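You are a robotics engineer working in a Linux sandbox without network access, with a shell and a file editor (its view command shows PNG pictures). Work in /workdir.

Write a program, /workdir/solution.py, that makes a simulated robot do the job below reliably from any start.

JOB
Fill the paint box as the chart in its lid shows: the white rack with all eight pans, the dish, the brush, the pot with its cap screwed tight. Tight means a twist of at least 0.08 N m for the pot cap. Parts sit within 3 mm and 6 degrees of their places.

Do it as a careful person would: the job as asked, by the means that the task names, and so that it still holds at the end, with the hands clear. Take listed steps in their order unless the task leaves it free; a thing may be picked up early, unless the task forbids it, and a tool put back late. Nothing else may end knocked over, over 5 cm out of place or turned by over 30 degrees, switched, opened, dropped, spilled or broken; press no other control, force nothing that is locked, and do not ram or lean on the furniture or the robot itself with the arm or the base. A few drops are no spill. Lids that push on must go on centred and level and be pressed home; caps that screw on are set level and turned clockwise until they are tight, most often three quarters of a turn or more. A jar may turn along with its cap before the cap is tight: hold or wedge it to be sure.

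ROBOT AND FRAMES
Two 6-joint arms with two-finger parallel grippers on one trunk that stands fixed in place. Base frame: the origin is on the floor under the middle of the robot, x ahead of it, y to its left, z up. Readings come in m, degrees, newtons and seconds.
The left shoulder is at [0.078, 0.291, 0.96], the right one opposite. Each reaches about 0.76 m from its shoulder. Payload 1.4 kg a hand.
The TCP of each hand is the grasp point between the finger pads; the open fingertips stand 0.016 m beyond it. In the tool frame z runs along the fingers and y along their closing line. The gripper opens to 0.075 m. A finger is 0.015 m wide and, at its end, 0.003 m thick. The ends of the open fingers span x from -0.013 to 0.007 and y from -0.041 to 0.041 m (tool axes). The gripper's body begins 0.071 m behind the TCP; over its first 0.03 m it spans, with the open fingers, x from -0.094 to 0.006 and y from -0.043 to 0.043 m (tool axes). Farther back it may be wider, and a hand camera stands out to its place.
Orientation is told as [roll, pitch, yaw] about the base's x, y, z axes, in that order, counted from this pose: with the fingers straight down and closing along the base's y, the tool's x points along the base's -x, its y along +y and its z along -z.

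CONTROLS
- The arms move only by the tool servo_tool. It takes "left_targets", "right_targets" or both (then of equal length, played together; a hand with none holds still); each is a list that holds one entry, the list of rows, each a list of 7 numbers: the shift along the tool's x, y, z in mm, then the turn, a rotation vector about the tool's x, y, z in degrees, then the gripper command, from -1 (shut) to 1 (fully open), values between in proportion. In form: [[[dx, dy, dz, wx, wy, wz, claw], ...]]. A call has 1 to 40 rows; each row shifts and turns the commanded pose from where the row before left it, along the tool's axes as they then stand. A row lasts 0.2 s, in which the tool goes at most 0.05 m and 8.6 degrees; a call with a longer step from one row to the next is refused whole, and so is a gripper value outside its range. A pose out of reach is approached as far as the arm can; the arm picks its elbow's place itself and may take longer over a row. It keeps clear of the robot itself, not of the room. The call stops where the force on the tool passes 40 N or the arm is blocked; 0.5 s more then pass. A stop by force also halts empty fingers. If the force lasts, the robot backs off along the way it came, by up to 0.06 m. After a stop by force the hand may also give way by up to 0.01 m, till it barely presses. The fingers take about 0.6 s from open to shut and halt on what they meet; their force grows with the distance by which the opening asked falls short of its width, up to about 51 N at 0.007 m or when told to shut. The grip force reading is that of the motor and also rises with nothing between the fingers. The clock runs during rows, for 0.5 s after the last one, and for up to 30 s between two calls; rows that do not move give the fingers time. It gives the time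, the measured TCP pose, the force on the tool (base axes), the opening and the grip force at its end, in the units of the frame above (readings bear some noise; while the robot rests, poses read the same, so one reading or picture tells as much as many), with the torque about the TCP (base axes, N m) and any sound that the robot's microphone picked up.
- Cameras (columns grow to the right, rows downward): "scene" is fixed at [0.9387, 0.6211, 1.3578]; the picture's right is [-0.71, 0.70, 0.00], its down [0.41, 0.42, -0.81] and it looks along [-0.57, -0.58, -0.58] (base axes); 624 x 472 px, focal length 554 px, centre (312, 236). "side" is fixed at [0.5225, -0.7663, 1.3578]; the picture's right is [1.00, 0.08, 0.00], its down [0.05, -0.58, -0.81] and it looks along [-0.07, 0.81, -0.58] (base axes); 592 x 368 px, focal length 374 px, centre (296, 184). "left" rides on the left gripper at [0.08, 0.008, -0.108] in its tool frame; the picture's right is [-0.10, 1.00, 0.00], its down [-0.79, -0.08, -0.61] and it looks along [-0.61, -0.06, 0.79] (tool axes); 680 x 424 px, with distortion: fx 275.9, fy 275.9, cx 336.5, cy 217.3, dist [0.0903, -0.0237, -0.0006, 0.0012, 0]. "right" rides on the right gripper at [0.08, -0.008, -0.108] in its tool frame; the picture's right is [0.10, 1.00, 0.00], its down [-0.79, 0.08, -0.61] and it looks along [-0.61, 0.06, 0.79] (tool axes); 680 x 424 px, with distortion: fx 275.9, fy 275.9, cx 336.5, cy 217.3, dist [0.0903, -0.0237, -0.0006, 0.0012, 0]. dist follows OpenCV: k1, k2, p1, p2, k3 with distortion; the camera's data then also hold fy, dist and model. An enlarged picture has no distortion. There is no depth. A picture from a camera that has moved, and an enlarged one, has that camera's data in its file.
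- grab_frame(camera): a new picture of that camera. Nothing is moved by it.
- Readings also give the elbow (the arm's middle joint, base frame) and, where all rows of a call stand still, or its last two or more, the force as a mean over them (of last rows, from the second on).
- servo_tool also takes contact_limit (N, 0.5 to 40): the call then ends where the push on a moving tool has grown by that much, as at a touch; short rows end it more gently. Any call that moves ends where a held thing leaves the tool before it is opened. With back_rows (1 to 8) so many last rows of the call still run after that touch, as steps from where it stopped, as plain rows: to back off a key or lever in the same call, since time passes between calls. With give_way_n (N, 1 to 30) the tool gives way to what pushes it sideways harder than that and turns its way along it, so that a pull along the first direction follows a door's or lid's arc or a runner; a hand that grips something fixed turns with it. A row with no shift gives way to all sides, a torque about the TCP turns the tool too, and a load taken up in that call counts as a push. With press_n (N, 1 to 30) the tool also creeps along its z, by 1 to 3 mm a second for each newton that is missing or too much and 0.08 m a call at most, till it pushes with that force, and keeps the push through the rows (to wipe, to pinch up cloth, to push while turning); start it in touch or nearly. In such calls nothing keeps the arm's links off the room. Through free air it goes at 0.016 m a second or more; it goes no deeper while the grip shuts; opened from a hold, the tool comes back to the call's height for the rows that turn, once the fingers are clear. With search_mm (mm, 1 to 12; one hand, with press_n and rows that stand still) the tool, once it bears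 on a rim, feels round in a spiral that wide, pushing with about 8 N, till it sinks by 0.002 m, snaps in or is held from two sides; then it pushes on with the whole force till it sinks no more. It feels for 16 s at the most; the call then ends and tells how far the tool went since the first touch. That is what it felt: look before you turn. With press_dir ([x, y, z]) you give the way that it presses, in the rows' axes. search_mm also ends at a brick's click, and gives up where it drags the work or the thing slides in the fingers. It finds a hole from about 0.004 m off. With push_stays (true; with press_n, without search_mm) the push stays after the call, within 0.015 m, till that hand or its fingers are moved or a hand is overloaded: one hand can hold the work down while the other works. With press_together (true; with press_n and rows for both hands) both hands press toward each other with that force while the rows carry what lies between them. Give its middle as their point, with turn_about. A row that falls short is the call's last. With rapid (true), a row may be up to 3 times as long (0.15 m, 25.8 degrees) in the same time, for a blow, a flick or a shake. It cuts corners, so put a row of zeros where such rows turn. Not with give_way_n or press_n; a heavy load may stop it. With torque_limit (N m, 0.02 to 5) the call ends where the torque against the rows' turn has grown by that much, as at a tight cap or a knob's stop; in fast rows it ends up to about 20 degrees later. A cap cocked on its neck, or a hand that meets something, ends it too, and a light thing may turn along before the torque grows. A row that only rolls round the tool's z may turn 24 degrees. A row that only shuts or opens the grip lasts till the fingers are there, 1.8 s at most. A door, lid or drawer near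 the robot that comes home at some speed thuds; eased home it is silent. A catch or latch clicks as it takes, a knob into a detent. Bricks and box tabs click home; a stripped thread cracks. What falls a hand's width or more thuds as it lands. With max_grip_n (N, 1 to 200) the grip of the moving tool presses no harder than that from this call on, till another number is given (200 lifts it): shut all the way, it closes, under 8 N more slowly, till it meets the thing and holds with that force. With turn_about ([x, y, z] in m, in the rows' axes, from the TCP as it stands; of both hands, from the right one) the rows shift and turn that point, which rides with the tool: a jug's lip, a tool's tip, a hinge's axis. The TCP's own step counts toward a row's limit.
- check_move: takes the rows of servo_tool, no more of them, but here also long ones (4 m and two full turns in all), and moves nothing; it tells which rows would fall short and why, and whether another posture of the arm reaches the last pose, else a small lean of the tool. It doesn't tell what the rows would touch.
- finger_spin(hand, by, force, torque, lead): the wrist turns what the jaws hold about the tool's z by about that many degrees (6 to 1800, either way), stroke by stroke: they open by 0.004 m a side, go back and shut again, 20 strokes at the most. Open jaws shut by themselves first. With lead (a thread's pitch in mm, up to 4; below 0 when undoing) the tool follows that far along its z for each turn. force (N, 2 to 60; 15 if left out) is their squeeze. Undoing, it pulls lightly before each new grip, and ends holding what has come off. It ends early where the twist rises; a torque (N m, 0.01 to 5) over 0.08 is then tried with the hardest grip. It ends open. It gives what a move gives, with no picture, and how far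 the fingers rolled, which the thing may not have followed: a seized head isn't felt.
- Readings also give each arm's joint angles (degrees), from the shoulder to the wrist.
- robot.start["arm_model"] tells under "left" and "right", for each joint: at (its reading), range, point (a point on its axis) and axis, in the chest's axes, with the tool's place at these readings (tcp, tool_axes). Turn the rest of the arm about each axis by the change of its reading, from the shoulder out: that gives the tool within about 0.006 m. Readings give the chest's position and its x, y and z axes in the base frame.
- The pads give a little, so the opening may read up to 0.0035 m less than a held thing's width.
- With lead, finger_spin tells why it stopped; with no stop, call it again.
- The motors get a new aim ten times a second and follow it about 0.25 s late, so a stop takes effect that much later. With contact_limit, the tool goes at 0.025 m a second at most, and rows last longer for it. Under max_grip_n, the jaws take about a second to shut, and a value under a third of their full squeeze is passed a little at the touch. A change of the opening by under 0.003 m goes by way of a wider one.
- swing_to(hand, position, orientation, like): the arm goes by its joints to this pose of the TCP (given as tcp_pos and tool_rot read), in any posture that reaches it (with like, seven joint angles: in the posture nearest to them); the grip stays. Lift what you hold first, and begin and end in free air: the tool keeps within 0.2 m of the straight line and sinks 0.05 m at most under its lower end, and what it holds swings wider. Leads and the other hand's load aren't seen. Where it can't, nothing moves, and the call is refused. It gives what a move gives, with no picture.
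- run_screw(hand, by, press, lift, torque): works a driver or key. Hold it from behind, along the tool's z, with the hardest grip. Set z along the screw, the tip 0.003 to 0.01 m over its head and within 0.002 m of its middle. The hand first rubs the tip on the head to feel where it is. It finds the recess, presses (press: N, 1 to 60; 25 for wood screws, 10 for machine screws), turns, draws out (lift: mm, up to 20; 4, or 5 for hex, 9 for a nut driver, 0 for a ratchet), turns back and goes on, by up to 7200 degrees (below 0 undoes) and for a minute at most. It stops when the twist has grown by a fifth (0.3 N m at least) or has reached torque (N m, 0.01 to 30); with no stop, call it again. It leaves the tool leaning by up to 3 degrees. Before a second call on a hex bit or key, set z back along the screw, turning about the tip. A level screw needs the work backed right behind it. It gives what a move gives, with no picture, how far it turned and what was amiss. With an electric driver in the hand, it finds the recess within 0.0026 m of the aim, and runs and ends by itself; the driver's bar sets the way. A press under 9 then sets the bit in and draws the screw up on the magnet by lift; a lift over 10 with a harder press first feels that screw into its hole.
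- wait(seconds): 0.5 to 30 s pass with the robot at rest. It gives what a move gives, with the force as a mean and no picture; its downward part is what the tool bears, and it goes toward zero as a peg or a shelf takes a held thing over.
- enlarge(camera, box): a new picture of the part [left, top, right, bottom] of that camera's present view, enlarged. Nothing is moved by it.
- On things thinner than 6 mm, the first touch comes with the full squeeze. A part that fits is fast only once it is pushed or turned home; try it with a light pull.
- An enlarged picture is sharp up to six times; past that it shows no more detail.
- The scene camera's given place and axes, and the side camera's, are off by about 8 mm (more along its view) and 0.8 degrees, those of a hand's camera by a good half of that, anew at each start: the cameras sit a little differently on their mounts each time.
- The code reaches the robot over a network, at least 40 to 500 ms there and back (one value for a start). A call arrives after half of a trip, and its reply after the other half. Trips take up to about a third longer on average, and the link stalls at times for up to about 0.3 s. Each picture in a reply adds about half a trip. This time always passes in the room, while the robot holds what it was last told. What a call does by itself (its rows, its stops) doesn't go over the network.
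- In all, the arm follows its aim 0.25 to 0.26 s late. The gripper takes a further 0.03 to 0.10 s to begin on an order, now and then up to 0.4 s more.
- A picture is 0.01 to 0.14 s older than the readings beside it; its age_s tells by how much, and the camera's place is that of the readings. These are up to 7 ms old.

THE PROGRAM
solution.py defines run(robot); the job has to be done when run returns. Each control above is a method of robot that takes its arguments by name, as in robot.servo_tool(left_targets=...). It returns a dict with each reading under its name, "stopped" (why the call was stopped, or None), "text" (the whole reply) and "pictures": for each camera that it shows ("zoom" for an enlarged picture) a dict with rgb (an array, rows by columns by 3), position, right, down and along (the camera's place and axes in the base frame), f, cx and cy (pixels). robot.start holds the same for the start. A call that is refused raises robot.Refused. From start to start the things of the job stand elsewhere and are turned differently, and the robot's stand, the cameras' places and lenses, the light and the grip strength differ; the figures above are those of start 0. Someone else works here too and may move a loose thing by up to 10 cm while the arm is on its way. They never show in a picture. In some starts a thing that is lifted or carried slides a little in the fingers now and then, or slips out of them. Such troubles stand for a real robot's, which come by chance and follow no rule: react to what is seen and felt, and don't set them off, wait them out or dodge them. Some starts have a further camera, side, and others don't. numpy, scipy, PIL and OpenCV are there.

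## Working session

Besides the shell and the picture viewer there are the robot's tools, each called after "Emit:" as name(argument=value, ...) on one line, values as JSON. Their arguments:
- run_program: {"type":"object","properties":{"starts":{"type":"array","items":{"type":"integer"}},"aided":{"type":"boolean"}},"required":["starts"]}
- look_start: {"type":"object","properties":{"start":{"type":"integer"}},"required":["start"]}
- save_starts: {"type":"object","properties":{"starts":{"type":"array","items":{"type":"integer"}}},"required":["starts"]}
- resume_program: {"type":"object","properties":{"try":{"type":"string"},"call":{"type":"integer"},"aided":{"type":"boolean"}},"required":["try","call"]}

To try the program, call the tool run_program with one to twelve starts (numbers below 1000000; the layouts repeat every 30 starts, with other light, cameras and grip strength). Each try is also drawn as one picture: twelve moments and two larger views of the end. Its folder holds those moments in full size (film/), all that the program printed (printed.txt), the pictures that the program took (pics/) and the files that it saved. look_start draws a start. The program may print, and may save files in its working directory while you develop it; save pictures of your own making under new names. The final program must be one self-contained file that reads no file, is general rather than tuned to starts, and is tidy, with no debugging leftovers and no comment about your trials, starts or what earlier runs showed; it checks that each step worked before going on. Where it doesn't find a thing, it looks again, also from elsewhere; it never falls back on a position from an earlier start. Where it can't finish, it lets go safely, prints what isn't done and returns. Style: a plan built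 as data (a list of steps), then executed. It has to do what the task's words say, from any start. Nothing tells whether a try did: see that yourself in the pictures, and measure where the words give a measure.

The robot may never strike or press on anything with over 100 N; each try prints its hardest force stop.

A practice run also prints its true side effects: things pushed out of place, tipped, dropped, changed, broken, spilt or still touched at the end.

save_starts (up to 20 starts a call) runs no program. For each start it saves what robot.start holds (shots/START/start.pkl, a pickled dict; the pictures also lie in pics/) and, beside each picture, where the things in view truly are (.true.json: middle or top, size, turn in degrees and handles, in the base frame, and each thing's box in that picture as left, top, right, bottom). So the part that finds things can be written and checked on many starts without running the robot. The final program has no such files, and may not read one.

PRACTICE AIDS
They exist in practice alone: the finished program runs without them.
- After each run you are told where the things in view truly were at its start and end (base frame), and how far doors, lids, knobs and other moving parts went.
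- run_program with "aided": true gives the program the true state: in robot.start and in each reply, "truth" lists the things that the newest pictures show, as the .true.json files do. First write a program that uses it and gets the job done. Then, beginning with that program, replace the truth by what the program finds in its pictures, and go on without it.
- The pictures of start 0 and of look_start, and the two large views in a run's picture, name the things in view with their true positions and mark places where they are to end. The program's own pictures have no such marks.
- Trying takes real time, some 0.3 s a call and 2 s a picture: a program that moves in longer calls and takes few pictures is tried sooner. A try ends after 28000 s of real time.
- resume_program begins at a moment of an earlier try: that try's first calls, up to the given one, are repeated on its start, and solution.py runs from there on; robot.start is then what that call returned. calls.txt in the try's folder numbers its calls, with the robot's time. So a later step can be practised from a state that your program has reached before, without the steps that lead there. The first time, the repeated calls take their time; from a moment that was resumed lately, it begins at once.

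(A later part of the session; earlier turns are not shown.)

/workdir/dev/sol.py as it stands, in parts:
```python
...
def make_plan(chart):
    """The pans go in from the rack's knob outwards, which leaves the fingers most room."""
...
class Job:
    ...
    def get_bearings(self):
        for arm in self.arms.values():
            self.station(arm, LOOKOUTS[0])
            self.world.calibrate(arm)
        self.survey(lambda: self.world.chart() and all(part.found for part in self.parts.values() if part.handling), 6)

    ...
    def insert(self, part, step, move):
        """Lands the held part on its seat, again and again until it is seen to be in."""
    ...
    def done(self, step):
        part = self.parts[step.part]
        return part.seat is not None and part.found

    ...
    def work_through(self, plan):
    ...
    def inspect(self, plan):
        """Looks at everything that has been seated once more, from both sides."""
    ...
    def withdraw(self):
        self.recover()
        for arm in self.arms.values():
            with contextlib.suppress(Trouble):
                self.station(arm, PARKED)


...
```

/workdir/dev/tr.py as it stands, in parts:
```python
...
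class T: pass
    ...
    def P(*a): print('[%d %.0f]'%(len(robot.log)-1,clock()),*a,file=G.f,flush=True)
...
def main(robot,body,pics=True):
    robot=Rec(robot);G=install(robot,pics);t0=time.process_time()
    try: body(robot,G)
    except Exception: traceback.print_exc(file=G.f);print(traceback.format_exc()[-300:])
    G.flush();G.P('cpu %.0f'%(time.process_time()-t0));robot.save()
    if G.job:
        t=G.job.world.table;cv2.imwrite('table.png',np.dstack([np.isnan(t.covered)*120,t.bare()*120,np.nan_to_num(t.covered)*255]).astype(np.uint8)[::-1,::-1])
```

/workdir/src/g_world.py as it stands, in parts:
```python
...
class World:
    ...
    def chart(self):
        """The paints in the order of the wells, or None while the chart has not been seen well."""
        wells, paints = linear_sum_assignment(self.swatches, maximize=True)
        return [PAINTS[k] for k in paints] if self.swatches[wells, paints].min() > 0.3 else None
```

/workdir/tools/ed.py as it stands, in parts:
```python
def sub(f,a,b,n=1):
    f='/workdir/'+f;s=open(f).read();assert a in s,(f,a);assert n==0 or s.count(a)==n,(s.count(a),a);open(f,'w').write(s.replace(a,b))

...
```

```bash
cd /workdir; cat src/g_world.py src/h_planner.py; cat dev/tr.py
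```

```text
# ---------------------------------------------------------------- keeping track of the parts

SHAPES = {"box": box_shape(), "rack": rack_shape(), "dish": dish_shape(), "stand": stand_shape(), "brush": brush_shape(),
          "pot": pot_shape(), **{paint: pan_shape(paint) for paint in PAINTS}, "cap": cap_shape()}
LID = lid_shape()
OPEN_FINGERS = Shape([solid for side in (-1, 1) for solid in placed(shift(y=side * FULL_WIDTH / 2), finger_solids(side)[:3])], 1.5)
UNKNOWN = spread(300, 0.3, 0.2, 60)
GOOD_FIT = 0.33


class Part(Frame):
    def __init__(self, kalman, name):
        super().__init__(kalman, np.eye(4), UNKNOWN)
        self.name, self.shape, self.look, self.handling = name, SHAPES[name], LOOKS[name], HANDLING.get(name)
        self.found, self.skin, self.small = False, self.shape.skin(0.008), self.shape.radius < 0.035
        self.grasps, self.seat = grasps(self.handling) if self.handling else [], None

    @property
    def home(self):
        return self.parent if isinstance(self.parent, Part) else None

    @property
    def held(self):
        return self.parent is not None and self.home is None

    @property
    def known(self):
        return self.found and (self.home is None or self.home.known)

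    def rides_on(self, frame):
        return self.parent is frame or self.home is not None and self.home.rides_on(frame)

    def correct(self, twist):
        if self.name == "cap":
            axis = self.local[:3, 2]
            twist = np.r_[twist[:3], twist[3:] - axis * (axis @ twist[3:])]
        super().correct(twist)

    def rest(self):
        """Takes the part to lie flat on the table below where it is."""
        self.reset(on_table(*apply(self.pose, self.shape.middle)[:2], yaw_of(self.pose)), spread(2, 0.3, 0.2, 3))

    def corners(self, margin=0.0):
        low, high = self.shape.low - margin, self.shape.high + margin
        return apply(self.pose, np.array(list(itertools.product(*zip(low, high)))))

    def items(self):
        return [(shape, self.pose) for shape in [self.shape] + [LID] * (self.name == "box")]


class TableMap:
    """Where the table is, and where something lies on it that is no known part."""

    def __init__(self):
        self.covered = np.full(TABLE_CELLS.shape[:2], np.nan)
        self.known, self.near_known = np.zeros((2, *self.covered.shape), np.uint8)
        self.resting_places = np.zeros((0, 2), np.int32)

    def note(self, view, items):
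        """Takes in a view. The table is sure to be there only between things that have been seen lying on it."""
        free = cv2.erode(view.beside(items), np.ones((7, 7)))
        strange = view.from_above(~wooden(cv2.GaussianBlur(view.rgb, (0, 0), 0.8)) * free) > 0.6
        strange = cv2.blur(strange.astype(np.float32), (9, 9)) > 0.06
        blend = np.where(np.isnan(self.covered), strange, 0.65 * self.covered + 0.35 * strange)
        self.covered = np.where(view.from_above(free) > 0.9, blend, self.covered)

    def bears(self, part):
        """Takes in that a part lies on the table, which explains whatever has been seen there."""
        footprint = np.c_[self.cells(part.corners())][:, ::-1].astype(np.int32)
        self.resting_places = cv2.convexHull(np.vstack([self.resting_places, footprint]))[:, 0]
        self.known = cv2.fillConvexPoly(self.known, self.resting_places, 1)
        self.near_known = cv2.dilate(self.known, np.ones((41, 41)))
        around = cv2.convexHull(np.c_[self.cells(part.corners(0.016))][:, ::-1].astype(np.int32))
        self.covered[cv2.fillConvexPoly(np.zeros_like(self.known), around, 1) > 0] = np.nan

    @staticmethod
    def cells(points):
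        cells = ((points[:, :2] - TABLE_CELLS[0, 0, :2]) / CELL).round().astype(int)
        return tuple(np.clip(cells, 0, np.array(TABLE_CELLS.shape[:2]) - 1).T)

    def grazed_by(self, points):
        """Whether low points pass over clutter, or over ground that is not well known."""
        cells = self.cells(points[points[:, 2] < TABLE + 0.052])
        return (self.covered[cells] > 0.4).any() or not self.near_known[cells].all()

    def bare(self):
        """The cells where a part may be put down."""
        return (self.known > 0) & ~(self.covered > 0.5)


class World:
    """The arms, the cameras and the parts, and the ways to look at them."""

    def __init__(self, robot):
        self.robot, self.kalman, self.table = robot, Filter(), TableMap()
        self.arms = {hand: Arm(robot, self.kalman, hand) for hand in SIDE}
        self.cameras = {name: self.arms[name].camera if name in SIDE else Frame(self.kalman, camera_pose(picture), spread(7, 7, 0.7, 0.7))
                        for name, picture in robot.start["pictures"].items()}
        self.exposure = dict.fromkeys(self.cameras)
        self.parts = {name: Part(self.kalman, name) for name in SHAPES}
        self.swatches = np.zeros((len(WELLS), len(PAINTS)))

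    def riders(self, part):
        return [other for other in self.parts.values() if other.rides_on(part)]

    def items(self, *without):
        return [item for part in self.parts.values() if part.known and part not in without for item in part.items()]

    def hands(self):
        return [item for arm in self.arms.values() for item in hand_items(arm.tool.pose, arm.width)]

    def view(self, name, points=None):
        """A new picture, enlarged on the points if there are any."""
        full = self.robot.start["pictures"][name]
        size, box = np.array(full["rgb"].shape[1::-1]), None
        if points is not None:
            local = apply(inverse(self.cameras[name].pose), points)
            pixels = full["f"] * local[:, :2] / np.maximum(local[:, 2:], 0.01) + [full["cx"], full["cy"]]
            low, high = np.clip(pixels.min(0) - 12, 0, size), np.clip(pixels.max(0) + 12, 0, size)
            half = size / 2 * max(((high - low) / size).max(), 0.3 if name in SIDE else 0.17)
            if half[0] < 0.4 * size[0]:
                middle = np.clip((low + high) / 2, half, size - half)
                box = [int(round(v)) for v in (*(middle - half), *(middle + half))]
        reply = self.robot.enlarge(camera=name, box=box) if box else self.robot.grab_frame(camera=name)
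        picture = reply["pictures"]["zoom" if box else name]
        if name in SIDE:
            self.arms[name].read(camera_pose(picture) @ inverse(self.arms[name].mount))
        view = View(picture, name, self.cameras[name], self.exposure[name])
        self.exposure[name] = view.exposure
        return view

    def relation(self, view, frame):
        """How a frame's pose before the camera depends on the filter's errors, and its doubt."""
        view.T = view.camera.pose
        H = frame.slope(frame.pose[:3, 3]) - view.camera.slope(frame.pose[:3, 3])
        return H, H @ self.kalman.cov @ H.T + spread(0.2, 0.2, 0.15, 0.15)

    def accept(self, fit, H):
        if fit.quality > GOOD_FIT:
            self.kalman.update(H, fit.information, fit.pull, fit.floor)
        return fit.quality > GOOD_FIT

    def calibrate(self, arm):
        """Finds how the camera sits on the hand from the open fingers."""
        corners = np.array(list(itertools.product((-0.03, 0.015), (-0.052, 0.052), (-0.012, 0.028))))
        view = self.view(arm.hand, apply(arm.tool.pose, corners))
        H, doubt = self.relation(view, arm.tool)
        return self.accept(measure(view, OPEN_FINGERS, arm.tool.pose, doubt, [(PALM, arm.tool.pose)]), H)

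    def observe(self, view, part, slack=None):
        """Measures a part where it is expected or, if it may have slid, within the slack. Gives the fit."""
        H, doubt = self.relation(view, part)
        others = self.items(part) + part.items()[1:] + self.hands()
        fit = measure(view, part.shape, part.pose, doubt, others)
        if slack is not None and fit.shown > 0.2 and fit.quality < 0.85:
            own = H[:, part.slot]
            wide = measure(view, part.shape, part.pose, doubt + own @ slack @ own.T, others)
            if wide.quality > max(fit.quality + 0.06, part.look.sure - 0.1):
                part.loosen(slack)
                fit = wide
        if fit.pose is not None and part.held and part.small:
            ray = np.r_[fit.pose[:3, 3] - view.eye, 0, 0, 0]
            fit = fit._replace(floor=fit.floor + 0.1 ** 2 * np.outer(ray, ray))
        self.accept(fit, H)
        return fit

    def detect(self, view, part):
        """Looks for a part, with what is in it, anywhere on the table in a view; a doubtful find is enlarged."""
        view.T = view.camera.pose
        others, riders = self.items(part) + self.hands(), self.riders(part)

        def trial(view, T):
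            H = view.camera.slope(T[:3, 3])
            deviation = np.sqrt(np.diag(H @ self.kalman.cov @ H.T))
            doubt = spread(0.1 * part.shape.radius / MM + 4, 0.5 + deviation[2] / MM, 0.3 + deviation[3:5].max() / DEG, 6)
            fit = measure(view, part.shape, T, doubt, others + [(rider.shape, T @ inverse(part.pose) @ rider.pose) for rider in riders])
            return fit.quality * fit.colours * min(1, fit.shown + 0.2), fit, T

        places = spot(view, {each.look.colour for each in [part, *riders]}, part.look.patch, part.look.yaws * DEG, others)
        places = [T @ pose(Rz(np.pi * (len(riders) > 0 > T[:3, 0] @ part.pose[:3, 0]))) for T in places]
        score, fit, T = max((trial(view, T @ variant) for T in places for variant in part.look.variants),
                            key=lambda entry: entry[0], default=(0, None, None))
        if part.handling and 0.6 * part.look.sure < score <= part.look.sure:
            view = self.view(view.name, apply(T, 1.5 * part.skin))
            score, fit, T = trial(view, T)
        if score > part.look.sure:
            part.reset(T, UNKNOWN)
            part.found, part.seat = self.accept(fit, self.relation(view, part)[0]), None
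        return score > part.look.sure

    def note_chart(self, view):
        """Adds how much each swatch in the lid looks like each paint, against the paper under it."""
        view.T, box = view.camera.pose, self.parts["box"]
        pixels = view.project(apply(box.pose, np.array([SWATCHES, CHART_PAPER])))
        shown = view.trace([(LID, box.pose), *self.hands()], pixels.reshape(-1, 2))[1].reshape(2, -1) == 0
        swatch, paper = view.sample(pixels, 1)
        paints = (np.array([COLOURS[paint] for paint in PAINTS]) - 1.7 * SHEEN) / COLOURS["white"]
        distance = np.linalg.norm((swatch / np.maximum(paper, 1))[:, None] - 1.1 * paints, axis=2)
        self.swatches += np.exp(-0.5 * (distance / 0.18) ** 2) * (shown & view.inside(pixels)).all(0)[:, None]

    def chart(self):
        """The paints in the order of the wells, or None while the chart has not been seen well."""
        wells, paints = linear_sum_assignment(self.swatches, maximize=True)
        return [PAINTS[k] for k in paints] if self.swatches[wells, paints].min() > 0.3 else None
# ---------------------------------------------------------------- choosing grasps and ways

# A way to stand at a part: what it costs, the turn of the part that is used, the way in and out, and how
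# far the hand can turn clockwise from there.
Stance = namedtuple("Stance", "cost turn away sweep", defaults=(0,))
# A way to move a part with one grasp: to its seat, or to a spot on the table if it has one.
Move = namedtuple("Move", "cost arm grasp grip hold pick place spot")
HOVER = 0.035
HUBS = [(0.34, 0.25, 0.95, 0, 10), (0.42, 0.12, 0.9, -25, 25)]


def stance(world, arm, T, width, obstacles):
    """The cost of having the tool at a pose, and a free way out from there; None if it cannot be."""
    q = arm.posture(T)
    if room(q) < 0.8:
        return None
    body = arm.body(q, width)
    clear = clearance(body, obstacles)
    if clear < 0.35:
        return None
    lean, outward = np.arccos(np.clip(-T[2, 2], -1, 1)), T[:3, 3] - shoulder(arm.hand)
    cost = ((lean / (30 * DEG)) ** 2 + 0.6 / clear ** 2 + 8 / room(q) + 0.3 * (q[5] / (90 * DEG)) ** 2
            + 2 * np.hypot(*outward[:2]) + 1.5 * world.table.grazed_by(body))
    for extra, away in enumerate((UP, -T[:3, 2])):
        above = [arm.posture(shift(*away * HOVER * share) @ T) for share in (0.3, 1)]
        if min(map(room, above)) > min(room(q) - 0.3, 1.5) and all(
                clearance(arm.body(a, width), obstacles) > min(0.8 * clear, 0.8) for a in above):
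            return cost + extra, away
    return None


def with_sweeps(ring):
    """From the stances all round a cap, those from which the hand can go on clockwise."""
    for k, first in enumerate(ring):
        run = list(itertools.takewhile(lambda each: each and each.cost < first.cost + 1.5, [ring[k - n] for n in range(9)])) if first else []
        if len(run) > 2:
            yield first._replace(cost=np.mean([each.cost for each in run]) + 10 / len(run), sweep=(len(run) - 1) * 2 * np.pi / len(ring))


def stances(world, part, T, turns, gap, keys=None, screwed=False):
    """The best stance at a part in a pose for each arm and grasp, with a share of the grip's gap open."""
    riders, found = world.riders(part), {}
    obstacles = world.items(part, *riders) + [(rider.shape, T @ inverse(part.pose) @ rider.pose) for rider in riders]
    if keys is None:
        keys = itertools.product(world.arms.values(), range(len(part.grasps)))
    for arm, index in keys:
        grip, hold = part.grasps[index]
        width = (grip.width + 1 + 2 * gap * grip.gap) * MM
        options = [(stance(world, arm, T @ turn @ hold, width, obstacles), turn) for turn in turns]
        options = [option and Stance(option[0] + grip.cost / 2, turn, option[1]) for option, turn in options]
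        options = list(with_sweeps(options) if screwed else filter(None, options))
        if options:
            found[arm, index] = min(options, key=lambda option: option.cost)
    return found


def best_move(part, picks, places, spot=None):
    moves = [Move(picks[key].cost + (1.5 if spot is None else 1) * places[key].cost, *key, *part.grasps[key[1]], picks[key], places[key], spot)
             for key in picks if key in places]
    return min(moves, key=lambda move: move.cost, default=None)


def cheapest(options, count):
    return dict(sorted(options.items(), key=lambda item: item[1].cost)[:count])


def free_spots(world, part, near):
    """Poses on the bare table where a part may be put down, at handy distance and near a point first."""
    places = [np.array(place) for place in itertools.product(np.arange(0.3, 0.62, 0.015), np.arange(-0.42, 0.43, 0.03))]
    bare, obstacles = world.table.bare(), world.items(part, *world.riders(part))
    chance = np.random.default_rng(0)

    def free(T):
        outline = apply(T, part.skin * [1, 1, 0]) + 0.012 * UP
        return bare[world.table.cells(outline)].all() and clearance(np.pad(outline, ((0, 0), (0, 1)), constant_values=0.01), obstacles) > 1

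    for place in sorted(places, key=lambda p: np.hypot(2 * (p[0] - 0.42), p[1] - near[1])):
        yield from itertools.islice(filter(free, (on_table(*place, yaw * DEG) for yaw in chance.permutation(range(-90, 90, 15)))), 2)


def choose_move(world, part, step, grudges):
    """The best first move towards a seat: straight there, or to a spot where the part can be taken anew."""
    turns, goal = part.handling.turns, world.parts[step.home].pose @ step.seat
    picks = stances(world, part, part.pose, turns, 1)
    places = stances(world, part, goal, [way @ turn for way in step.ways for turn in turns], step.screwed * 0.7, None, step.screwed)
    for options, kind in ((picks, "pick"), (places, "place")):
        for (arm, index), option in options.items():
            options[arm, index] = option._replace(cost=option.cost + grudges.against(kind, part, arm, index))
    if not picks or not places:
        raise Trouble(f"no grasp fits {'at the' if places else 'the place of the'} {part.name}")
    best = best_move(part, picks, places)
    picks, places = cheapest(picks, 5), cheapest(places, 5)
    least = min(option.cost for option in picks.values()) + 1.5 * min(option.cost for option in places.values())
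    if best is None or best.cost > least + 5:
        tried = 0
        for T in itertools.islice(free_spots(world, part, (part.pose[:3, 3] + 2 * goal[:3, 3]) / 3), 250):
            first = best_move(part, picks, stances(world, part, T, turns, 0.6, picks), T)
            second = first and best_move(part, stances(world, part, T, turns, 1, places), places)
            if second and (best is None or first.cost + second.cost < best.cost):
                best = first._replace(cost=first.cost + second.cost)
            tried += second is not None
            if tried > 15:
                break
    if best is None:
        raise Trouble(f"no way to bring the {part.name} to its place")
    return best


class Grudges:
    """The grasps that have failed, so that others are tried next."""

    def __init__(self):
        self.failures = []

    def against(self, kind, part, arm, index):
        hold = part.grasps[index][1]
        return sum(2 * np.exp(-np.linalg.norm(offset(hold, other)[3:]) / (15 * DEG))
                   for *what, other in self.failures if what == [kind, part, arm])


def station_pose(arm, x, y, z, heading, lean):
    """A pose of the left hand, or its mirror image for the right one."""
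    side = SIDE[arm.hand]
    return pose(tool_axes(side * heading * DEG, lean * DEG), (x, side * y, z))


def route(world, arm, goal, load=None):
    """Postures that lead to a goal clear of everything, as low and as short as may be."""
    start, width = arm.q, max(arm.width, arm.opening)
    other = next(a for a in world.arms.values() if a is not arm)
    obstacles = world.items(*([load, *world.riders(load)] if load else [])) + [(shape, other.tool.pose) for shape in (PALM, CAMERA)]
    ends = [arm.pose_at(q)[:3, 3] for q in (start, goal)]

    def points_at(q):
        if load is None:
            return arm.body(q, width)
        return np.vstack([arm.body(q, width), np.pad(apply(arm.pose_at(q) @ load.local, load.skin), ((0, 0), (0, 1)), constant_values=2 * MM)])

    tight = [(clearance(points, obstacles) - 0.25, world.table.grazed_by(points)) for points in map(points_at, (start, goal))]

    def allowed(q, care):
        points, gone = points_at(q), [np.linalg.norm(arm.pose_at(q)[:3, 3] - end) for end in ends]
        if care == 1 and world.table.grazed_by(points) and not any(grazed and d < 0.08 for (_, grazed), d in zip(tight, gone)):
            return False
        points[:, 3] += care * min(0.011, 0.15 * min(gone))
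        return clearance(points, obstacles) > min(0.5 + care / 2, *(clear + d / 0.06 for (clear, _), d in zip(tight, gone)))

    def free(a, b, care):
        shares = np.linspace(0, 1, int(np.abs(b - a).max() / (1.5 * DEG)) + 3)[1:]
        return all(allowed(a + (b - a) * t, care) for t in np.random.default_rng(0).permutation(shares))

    def detours(q):
        T = arm.pose_at(q)
        inward = (shoulder(arm.hand) - T[:3, 3]) * [1, 1, 0]
        inward /= np.linalg.norm(inward)
        for up, back in itertools.product((0.015, 0.035, 0.07, 0.13), (0, 0.05, 0.13)):
            vias = (arm.posture(nudge(T, np.r_[up * UP + back * inward, lean * np.cross(UP, inward)])) for lean in (0, 12 * DEG))
            yield from itertools.islice((via for via in vias if room(via) > 1.5), 1)

    nodes = [start, goal, *detours(start), *detours(goal), *(arm.posture(station_pose(arm, *hub)) for hub in HUBS)]
    places = np.array([arm.pose_at(q)[:3, 3] for q in nodes])
    lengths = np.linalg.norm((places[:, None] - places) * [1, 1, 2.5], axis=2) + 0.03
    for care in (1, 0.3):
        queue, done = [(0, 0, [0])], {k for k in range(2, len(nodes)) if not allowed(nodes[k], care)}
        while queue:
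            _, length, path = heapq.heappop(queue)
            last = path[-1]
            if last not in done and (last == 0 or free(nodes[path[-2]], nodes[last], care)):
                if last == 1:
                    return [nodes[k] for k in path[1:]]
                done.add(last)
                for k in set(range(len(nodes))) - done:
                    heapq.heappush(queue, (length + lengths[last, k] + lengths[k, 1], length + lengths[last, k], path + [k]))
    raise Trouble(f"no free way for the {arm.hand} arm")
"""dev: wraps the job with logging"""
import sys,time,traceback,os
from dbg import *
from rec import Rec
class T: pass
INV={b:a for a,b in NAME.items()}
def install(robot,pics=True):
    G=T();G.robot=robot;G.n=0;G.job=None
    os.makedirs('dbg',exist_ok=True)
    def clock():
        for n,k,r in robot.log[::-1]:
            if 'clock' in r: return r['clock']
    def P(*a): print('[%d %.0f]'%(len(robot.log)-1,clock()),*a,file=G.f,flush=True)
    G.P=P;G.f=open('trace.txt','w')
    def wrap(cls,name,after=None,before=None):
        o=getattr(cls,name)
        def f(self,*a,**k):
            if before: before(self,*a,**k)
            r=o(self,*a,**k)
            if after: after(self,r,*a,**k)
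            return r
        setattr(cls,name,f)
    def lean(m): return np.arccos(-m.hold[2,2])/DEG*np.sign(LEANS[m.grasp%len(LEANS)]+1e-6)
    def terr(part):
        t=robot.truth.get(INV.get(part.name))
        return '' if not t else 'err %s z %.3f tilt %s'%(perr(part.name,part.pose,tpose(t)).round(1),t['centre'][2],t['tilt'])
    wrap(Job,'approach',before=lambda s,part,m,*a:P('PICK',part.name,m.arm.hand,'w',m.grip.width,'lean %.0f cost %.1f %.1f'%(lean(m),m.pick.cost,m.place.cost),'spot' if m.spot is not None else '','q',(m.arm.posture(part.pose@m.pick.turn@m.hold)/DEG).round()),
        after=lambda s,r,part,m:P(' approached',r,terr(part)))
    wrap(Job,'pick',after=lambda s,r,part,m,*a:P(' held w %.1f'%(m.arm.width*1e3),'in hand',offset(part.local,inverse(m.hold))*U))
    def tru(part,home,seat):
        if INV[part.name] not in robot.truth or INV[home.name] not in robot.truth: return ''
        R=robot.truth[INV[home.name]];t=robot.truth[INV[part.name]];Th=tpose(R);Th[2,3]=R['foot_top_z'][0]
        per={'pot':90,'rack':180}.get(home.name,360)*DEG;d=yaw_of(home.pose)-yaw_of(Th);Th=Th@pose(Rz(np.round(d/per)*per))
        p=apply(inverse(Th),np.array(t['centre']))-seat[:3,3];p[2]-=part.shape.middle[2]
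        return 'true %s yaw %.0f tilt %s'%((p*1e3).round(1),t['yaw']-R['yaw'],t['tilt'])
    G.tru=tru
    def off(part,home,seat): return (offset(inverse(home.pose)@part.pose,seat)*U).round(1)
    wrap(Job,'sight',after=lambda s,r,arm,part,home,seat:P('  sight',off(part,home,seat),'q',G.q[-2:],tru(part,home,seat)))
    def cs(s,r,view,parts):
        for p in parts:
            st=[x for x in G.plan if x.part==p.name][0]
            P(' SEAT' if p.seat is not None else ' UNSEATED',p.name,'shown' if p in r else 'hidden',G.fits.get(p.name),off(p,p.home,p.seat)if p.seat is not None else '',tru(p,p.home,st.seat))
    wrap(Job,'check_seats',after=cs)
    def wb(s,plan): G.plan=plan
    wrap(Job,'work_through',before=wb)
    wrap(Job,'recover',before=lambda s:sys.exc_info()[1] and P('TROUBLE',sys.exc_info()[1]))
    wrap(Job,'set_down',before=lambda s,p,m:P(' set down at',m.spot[:2,3],yaw_of(m.spot)/DEG),after=lambda s,r,p,m:P(' set',terr(p)))
    Job.log=lambda s,*a:P('   LOG',*a)
    wrap(Frame,'surprise',after=lambda s,r,*a:P('   surprise %.1f'%r))
    wrap(Arm,'glide',after=lambda s,r,X,*a,**k:np.abs(s.error(X,PAD)[:3]).max()>.003 and P('  glide err',(s.error(X,PAD)*U).round(1)))
    G.nud=0
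    def nb(s,c): G.nud+=1
    wrap(Arm,'nudge_joints',before=nb)
    def sa(s,r,X,p,t): (G.nud>3 or not r) and P('  settle',r,G.nud,(s.error(X,p)*U).round(1));G.nud=0
    wrap(Arm,'settle',after=sa)
    def pb(s,*a,**k): G.T0=s.tool.pose
    wrap(Arm,'press',before=pb,after=lambda s,r,*a,**k:P('  press moved',(offset(s.tool.pose@shift(*PAD),G.T0@shift(*PAD))*U).round(1),'F',robot.log[-2][2].get(s.hand+'_wrist_force')))
    def snd(s,r,*a,**k):
        x={k:v for k,v in r.items() if 'sound' in k or 'hear' in k}
        if x: P('   SOUND',x)
    wrap(Arm,'send',after=snd)
    G.q=[];G.view=None;G.fits={}
    def oa(s,r,view,part,*a):
        G.q.append(float(round(r.quality,2)));G.fits[part.name]='q%.2f c%.2f s%.2f'%(r.quality,r.colours,r.shown)
        if r.quality<GOOD_FIT and r.shown>.5: P('   poor',part.name,'%.2f %.2f'%(r.quality,r.shown))
    wrap(World,'observe',after=oa)
    wrap(World,'detect',after=lambda s,r,view,part,*a:r and P('   found',part.name,(part.pose[:2,3]*1e3).round(),terr(part)))
    def flush():
        if G.view and pics:
            v,n=G.view;w=G.job.world;v.T=v.camera.pose
            cv2.imwrite('dbg/%04d.jpg'%n,draw(v,w.items()+w.hands(),1),[1,80])
        G.view=None
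    G.flush=flush
    def va(s,r,*a,**k): G.view=(r,len(robot.log)-1)
    wrap(World,'view',before=lambda *a,**k:flush(),after=va)
    wrap(Arm,'send',before=lambda *a,**k:flush())
    def ji(s,r,*a): G.job=s
    wrap(Job,'__init__',after=ji)
    return G
def main(robot,body,pics=True):
    robot=Rec(robot);G=install(robot,pics);t0=time.process_time()
    try: body(robot,G)
    except Exception: traceback.print_exc(file=G.f);print(traceback.format_exc()[-300:])
    G.flush();G.P('cpu %.0f'%(time.process_time()-t0));robot.save()
    if G.job:
        t=G.job.world.table;cv2.imwrite('table.png',np.dstack([np.isnan(t.covered)*120,t.bare()*120,np.nan_to_num(t.covered)*255]).astype(np.uint8)[::-1,::-1])
```

```bash
cd /workdir; cat tools/ed.py; cat tools/build.py; python - <<'E'
import sys; sys.path.insert(0,'tools')
from ed import *
sub('src/g_world.py',"min(1, fit.shown + 0.2), fit, T","min(1, fit.shown + (0.2 if part.handling else 0.4)), fit, T")
E
python tools/build.py
cat > solution.py <<'E'
import sys; sys.path.insert(0,'/workdir/dev')
from tr import *
def body(robot,G):
    sol.ATTEMPTS=3
    job=Job(robot);job.get_bearings();G.P(job.world.chart(),job.world.swatches.max(1))
    plan=make_plan(job.world.chart())
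    job.work_through(plan);job.inspect(plan);job.withdraw()
    print([s.part for s in plan if not job.done(s)])
def run(robot): main(robot,body)
E
```

```text
def sub(f,a,b,n=1):
    f='/workdir/'+f;s=open(f).read();assert a in s,(f,a);assert n==0 or s.count(a)==n,(s.count(a),a);open(f,'w').write(s.replace(a,b))

def between(f,a,b,new):
    s=open(f).read();i=s.index(a);j=s.index(b,i);open(f,'w').write(s[:i]+new+s[j:])
import glob,sys
src=[open(f).read().strip('\n') for f in sorted(glob.glob('/workdir/src/[a-z]_*.py'))]
text='\n\n\n'.join(src)+'\n'
open('/workdir/dev/sol.py','w').write(text)
if 'final' in sys.argv: open('/workdir/solution.py','w').write(text)
print(len(text.splitlines()),'lines')
1743 lines
```

Emit:
run_program(starts=[4,5,7,10], aided=true)

```text
start 4: the program ran to its end; ended at 1081 s after 443 calls; force stops 0; side effects: none; picture: runs/017_start4/film.png
truly, at the start (base frame, m): paint box middle [0.459, 0.016, 0.773], turned -90.0 degrees; pan rack middle [0.49, 0.301, 0.774], turned -89.0 degrees; yellow paint pan middle [0.371, 0.387, 0.768], turned 148.0 degrees; orange paint pan middle [0.324, 0.26, 0.768], turned 34.0 degrees; red paint pan middle [0.548, 0.419, 0.768], turned 0.0 degrees; pink paint pan middle [0.392, 0.19, 0.768], turned -62.0 degrees; purple paint pan middle [0.318, 0.369, 0.768], turned 27.0 degrees; blue paint pan middle [0.379, 0.323, 0.768], turned 21.0 degrees; green paint pan middle [0.385, 0.255, 0.768], turned -31.0 degrees; black paint pan middle [0.337, 0.087, 0.768], turned 15.0 degrees; mixing dish middle [0.463, -0.225, 0.768], turned 74.0 degrees; water pot middle [0.341, -0.003, 0.774], turned 76.0 degrees; paint brush middle [0.339, -0.191, 0.766], turned -96.0 degrees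; pot cap middle [0.573, -0.218, 0.766], turned -65.0 degrees; paint box lid middle [0.572, 0.017, 0.836], turned to 110.0 degrees (shut 0.0, open 110.0); folded glasses middle [0.578, 0.22, 0.781], turned -86.0 degrees
truly, at the end (base frame, m): paint box middle [0.459, 0.016, 0.773], turned -89.0 degrees; pan rack middle [0.499, 0.016, 0.782], turned -89.0 degrees; yellow paint pan middle [0.498, 0.113, 0.78], turned 91.0 degrees; orange paint pan middle [0.498, 0.088, 0.78], turned 90.0 degrees; red paint pan middle [0.498, 0.062, 0.78], turned 91.0 degrees; pink paint pan middle [0.498, 0.037, 0.78], turned -89.0 degrees; purple paint pan middle [0.499, -0.004, 0.78], turned -89.0 degrees; blue paint pan middle [0.499, -0.03, 0.78], turned 91.0 degrees; green paint pan middle [0.499, -0.055, 0.78], turned -89.0 degrees; black paint pan middle [0.5, -0.081, 0.78], turned 91.0 degrees; mixing dish middle [0.451, -0.015, 0.776], turned 90.0 degrees; water pot middle [0.437, 0.1, 0.782], turned 90.0 degrees; paint brush middle [0.411, -0.015, 0.782], turned -90.0 degrees; pot cap middle [0.437, 0.1, 0.794], turned 10.0 degrees; gold star middle [0.39, -0.39, 0.782], turned -91.0 degrees; cross beam middle [0.36, -0.535, 0.765], turned -86.0 degrees
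truly, parts that move: paint box lid turns from 0 (shut) to 110 (open) degrees: 110 at the start, 110 to 110 on the way, 110 at the end
[]

start 5: the program ran to its end; ended at 888 s after 446 calls; force stops 0; side effects: pb pot cap is still touched; picture: runs/017_start5/film.png
truly, at the start (base frame, m): paint box middle [0.606, -0.106, 0.773], turned -90.0 degrees; pan rack middle [0.636, 0.227, 0.774], turned -83.0 degrees; yellow paint pan middle [0.481, 0.233, 0.768], turned -65.0 degrees; orange paint pan middle [0.493, 0.095, 0.768], turned -159.0 degrees; red paint pan middle [0.553, 0.264, 0.768], turned 176.0 degrees; pink paint pan middle [0.48, -0.088, 0.768], turned 97.0 degrees; purple paint pan middle [0.503, -0.035, 0.768], turned 108.0 degrees; blue paint pan middle [0.505, 0.314, 0.768], turned 175.0 degrees; green paint pan middle [0.448, 0.135, 0.768], turned -29.0 degrees; black paint pan middle [0.547, 0.183, 0.768], turned 150.0 degrees; mixing dish middle [0.606, -0.343, 0.768], turned -7.0 degrees; water pot middle [0.729, -0.351, 0.774], turned 73.0 degrees; paint brush middle [0.515, -0.304, 0.766], turned -89.0 degrees; pot cap middle [0.467, -0.298, 0.766], turned -79.0 degrees; gold star middle [0.54, -0.49, 0.782], turned -91.0 degrees; cross beam middle [0.51, -0.635, 0.765], turned -86.0 degrees
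truly, at the end (base frame, m): paint box middle [0.606, -0.106, 0.773], turned -90.0 degrees; pan rack middle [0.645, -0.107, 0.782], turned -90.0 degrees; yellow paint pan middle [0.645, -0.01, 0.78], turned -90.0 degrees; orange paint pan middle [0.645, -0.035, 0.78], turned -90.0 degrees; red paint pan middle [0.645, -0.061, 0.78], turned -89.0 degrees; pink paint pan middle [0.646, -0.086, 0.78], turned 90.0 degrees; purple paint pan middle [0.646, -0.127, 0.78], turned 90.0 degrees; blue paint pan middle [0.646, -0.153, 0.78], turned 90.0 degrees; green paint pan middle [0.646, -0.178, 0.78], turned 90.0 degrees; black paint pan middle [0.646, -0.204, 0.78], turned 90.0 degrees; mixing dish middle [0.598, -0.136, 0.776], turned 90.0 degrees; water pot middle [0.585, -0.021, 0.782], turned 90.0 degrees; paint brush middle [0.559, -0.137, 0.782], turned 90.0 degrees; pot cap middle [0.576, -0.027, 0.803], turned -16.0 degrees; paint box lid middle [0.719, -0.106, 0.836], turned to 110.0 degrees (shut 0.0, open 110.0); folded glasses middle [0.728, 0.12, 0.781], turned -86.0 degrees
truly, parts that move: paint box lid turns from 0 (shut) to 110 (open) degrees: 110 at the start, 110 to 110 on the way, 110 at the end
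pink: no grasp fits the place of the pink
pink: no grasp fits the place of the pink
purple: the left arm cannot reach there
g.append((name,k,s.pack(r)));s.note(r);return r
    return self._answer()
           ~~~~~~~~~~~~^^
Refused: row 1 steps farther than a row can; nothing moved

start 7: the program ran to its end; ended at 1381 s after 662 calls; force stops 0; side effects: none; picture: runs/017_start7/film.png
truly, at the start (base frame, m): paint box middle [0.624, -0.055, 0.773], turned -95.0 degrees; pan rack middle [0.64, 0.25, 0.774], turned -86.0 degrees; yellow paint pan middle [0.57, 0.216, 0.768], turned 28.0 degrees; orange paint pan middle [0.499, 0.096, 0.768], turned 63.0 degrees; red paint pan middle [0.552, 0.348, 0.768], turned -2.0 degrees; pink paint pan middle [0.485, 0.033, 0.768], turned 166.0 degrees; purple paint pan middle [0.524, 0.265, 0.768], turned -26.0 degrees; blue paint pan middle [0.475, 0.207, 0.768], turned -122.0 degrees; green paint pan middle [0.699, 0.292, 0.768], turned 123.0 degrees; black paint pan middle [0.572, 0.154, 0.768], turned 164.0 degrees; mixing dish middle [0.6, -0.27, 0.768], turned 74.0 degrees; water pot middle [0.487, -0.048, 0.774], turned -161.0 degrees; paint brush middle [0.513, -0.218, 0.766], turned -89.0 degrees; pot cap middle [0.463, -0.139, 0.766], turned -11.0 degrees; gold star middle [0.54, -0.44, 0.782], turned -91.0 degrees
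truly, at the end (base frame, m): paint box middle [0.617, -0.057, 0.773], turned -92.0 degrees; pan rack middle [0.476, -0.064, 0.774], turned -90.0 degrees; yellow paint pan middle [0.477, 0.033, 0.772], turned 90.0 degrees; orange paint pan middle [0.476, 0.007, 0.772], turned 90.0 degrees; red paint pan middle [0.476, -0.018, 0.772], turned -90.0 degrees; pink paint pan middle [0.476, -0.044, 0.772], turned -90.0 degrees; purple paint pan middle [0.476, -0.085, 0.772], turned -90.0 degrees; blue paint pan middle [0.476, -0.11, 0.772], turned -90.0 degrees; green paint pan middle [0.476, -0.136, 0.772], turned 90.0 degrees; black paint pan middle [0.476, -0.161, 0.772], turned -90.0 degrees; mixing dish middle [0.608, -0.087, 0.776], turned 87.0 degrees; water pot middle [0.524, 0.05, 0.78], turned -101.0 degrees; paint brush middle [0.568, -0.084, 0.782], turned -92.0 degrees; pot cap middle [0.511, 0.052, 0.78], turned 79.0 degrees; gold star middle [0.54, -0.44, 0.782], turned -91.0 degrees; cross beam middle [0.51, -0.585, 0.765], turned -86.0 degrees
truly, parts that move: paint box lid turns from 0 (shut) to 110 (open) degrees: 110 at the start, 110 to 110 on the way, 110 at the end
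rack: no way to bring the rack to its place
rack: no way to bring the rack to its place
cap: the left arm was stopped: stopped in row 2 (left hand): the held thing left the tool; the commanded pose is now the measured one
cap: the cap is not to be seen
rack: the rack does not go in
cap: the cap is not to be seen
['rack', 'pot', 'cap']

start 10: the program ran to its end; ended at 975 s after 519 calls; force stops 0; side effects: none; picture: runs/017_start10/film.png
truly, at the start (base frame, m): paint box middle [0.607, -0.052, 0.773], turned -87.0 degrees; pan rack middle [0.63, 0.273, 0.774], turned 91.0 degrees; yellow paint pan middle [0.451, 0.212, 0.768], turned -26.0 degrees; orange paint pan middle [0.562, 0.169, 0.768], turned 23.0 degrees; red paint pan middle [0.556, 0.366, 0.768], turned -141.0 degrees; pink paint pan middle [0.564, 0.292, 0.768], turned -157.0 degrees; purple paint pan middle [0.49, 0.136, 0.768], turned 123.0 degrees; blue paint pan middle [0.498, 0.185, 0.768], turned 84.0 degrees; green paint pan middle [0.467, 0.333, 0.768], turned 55.0 degrees; black paint pan middle [0.489, 0.034, 0.768], turned -156.0 degrees; mixing dish middle [0.597, -0.242, 0.768], turned -151.0 degrees; water pot middle [0.487, -0.071, 0.774], turned 92.0 degrees; paint brush middle [0.478, -0.249, 0.766], turned -76.0 degrees; pot cap middle [0.538, -0.372, 0.766], turned 128.0 degrees; gold star middle [0.54, -0.44, 0.782], turned -91.0 degrees; paint box lid middle [0.719, -0.047, 0.836], turned to 110.0 degrees (shut 0.0, open 110.0)
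truly, at the end (base frame, m): paint box middle [0.607, -0.079, 0.773], turned -77.0 degrees; pan rack middle [0.646, -0.069, 0.782], turned 103.0 degrees; yellow paint pan middle [0.623, 0.025, 0.78], turned -77.0 degrees; orange paint pan middle [0.629, 0.0, 0.78], turned 103.0 degrees; red paint pan middle [0.635, -0.024, 0.78], turned -77.0 degrees; pink paint pan middle [0.641, -0.049, 0.78], turned -77.0 degrees; purple paint pan middle [0.651, -0.089, 0.78], turned 103.0 degrees; blue paint pan middle [0.657, -0.114, 0.78], turned 104.0 degrees; green paint pan middle [0.663, -0.139, 0.78], turned 103.0 degrees; black paint pan middle [0.669, -0.163, 0.78], turned -77.0 degrees; mixing dish middle [0.606, -0.11, 0.776], turned -77.0 degrees; water pot middle [0.567, -0.001, 0.782], turned 103.0 degrees; paint brush middle [0.567, -0.119, 0.782], turned 104.0 degrees; pot cap middle [0.567, -0.001, 0.794], turned -159.0 degrees; gold star middle [0.54, -0.44, 0.782], turned -91.0 degrees; cross beam middle [0.51, -0.585, 0.765], turned -86.0 degrees
truly, parts that move: paint box lid turns from 0 (shut) to 110 (open) degrees: 110 at the start, 110 to 110 on the way, 110 at the end
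pink: no grasp fits the place of the pink
pink: no grasp fits the place of the pink
[]
```

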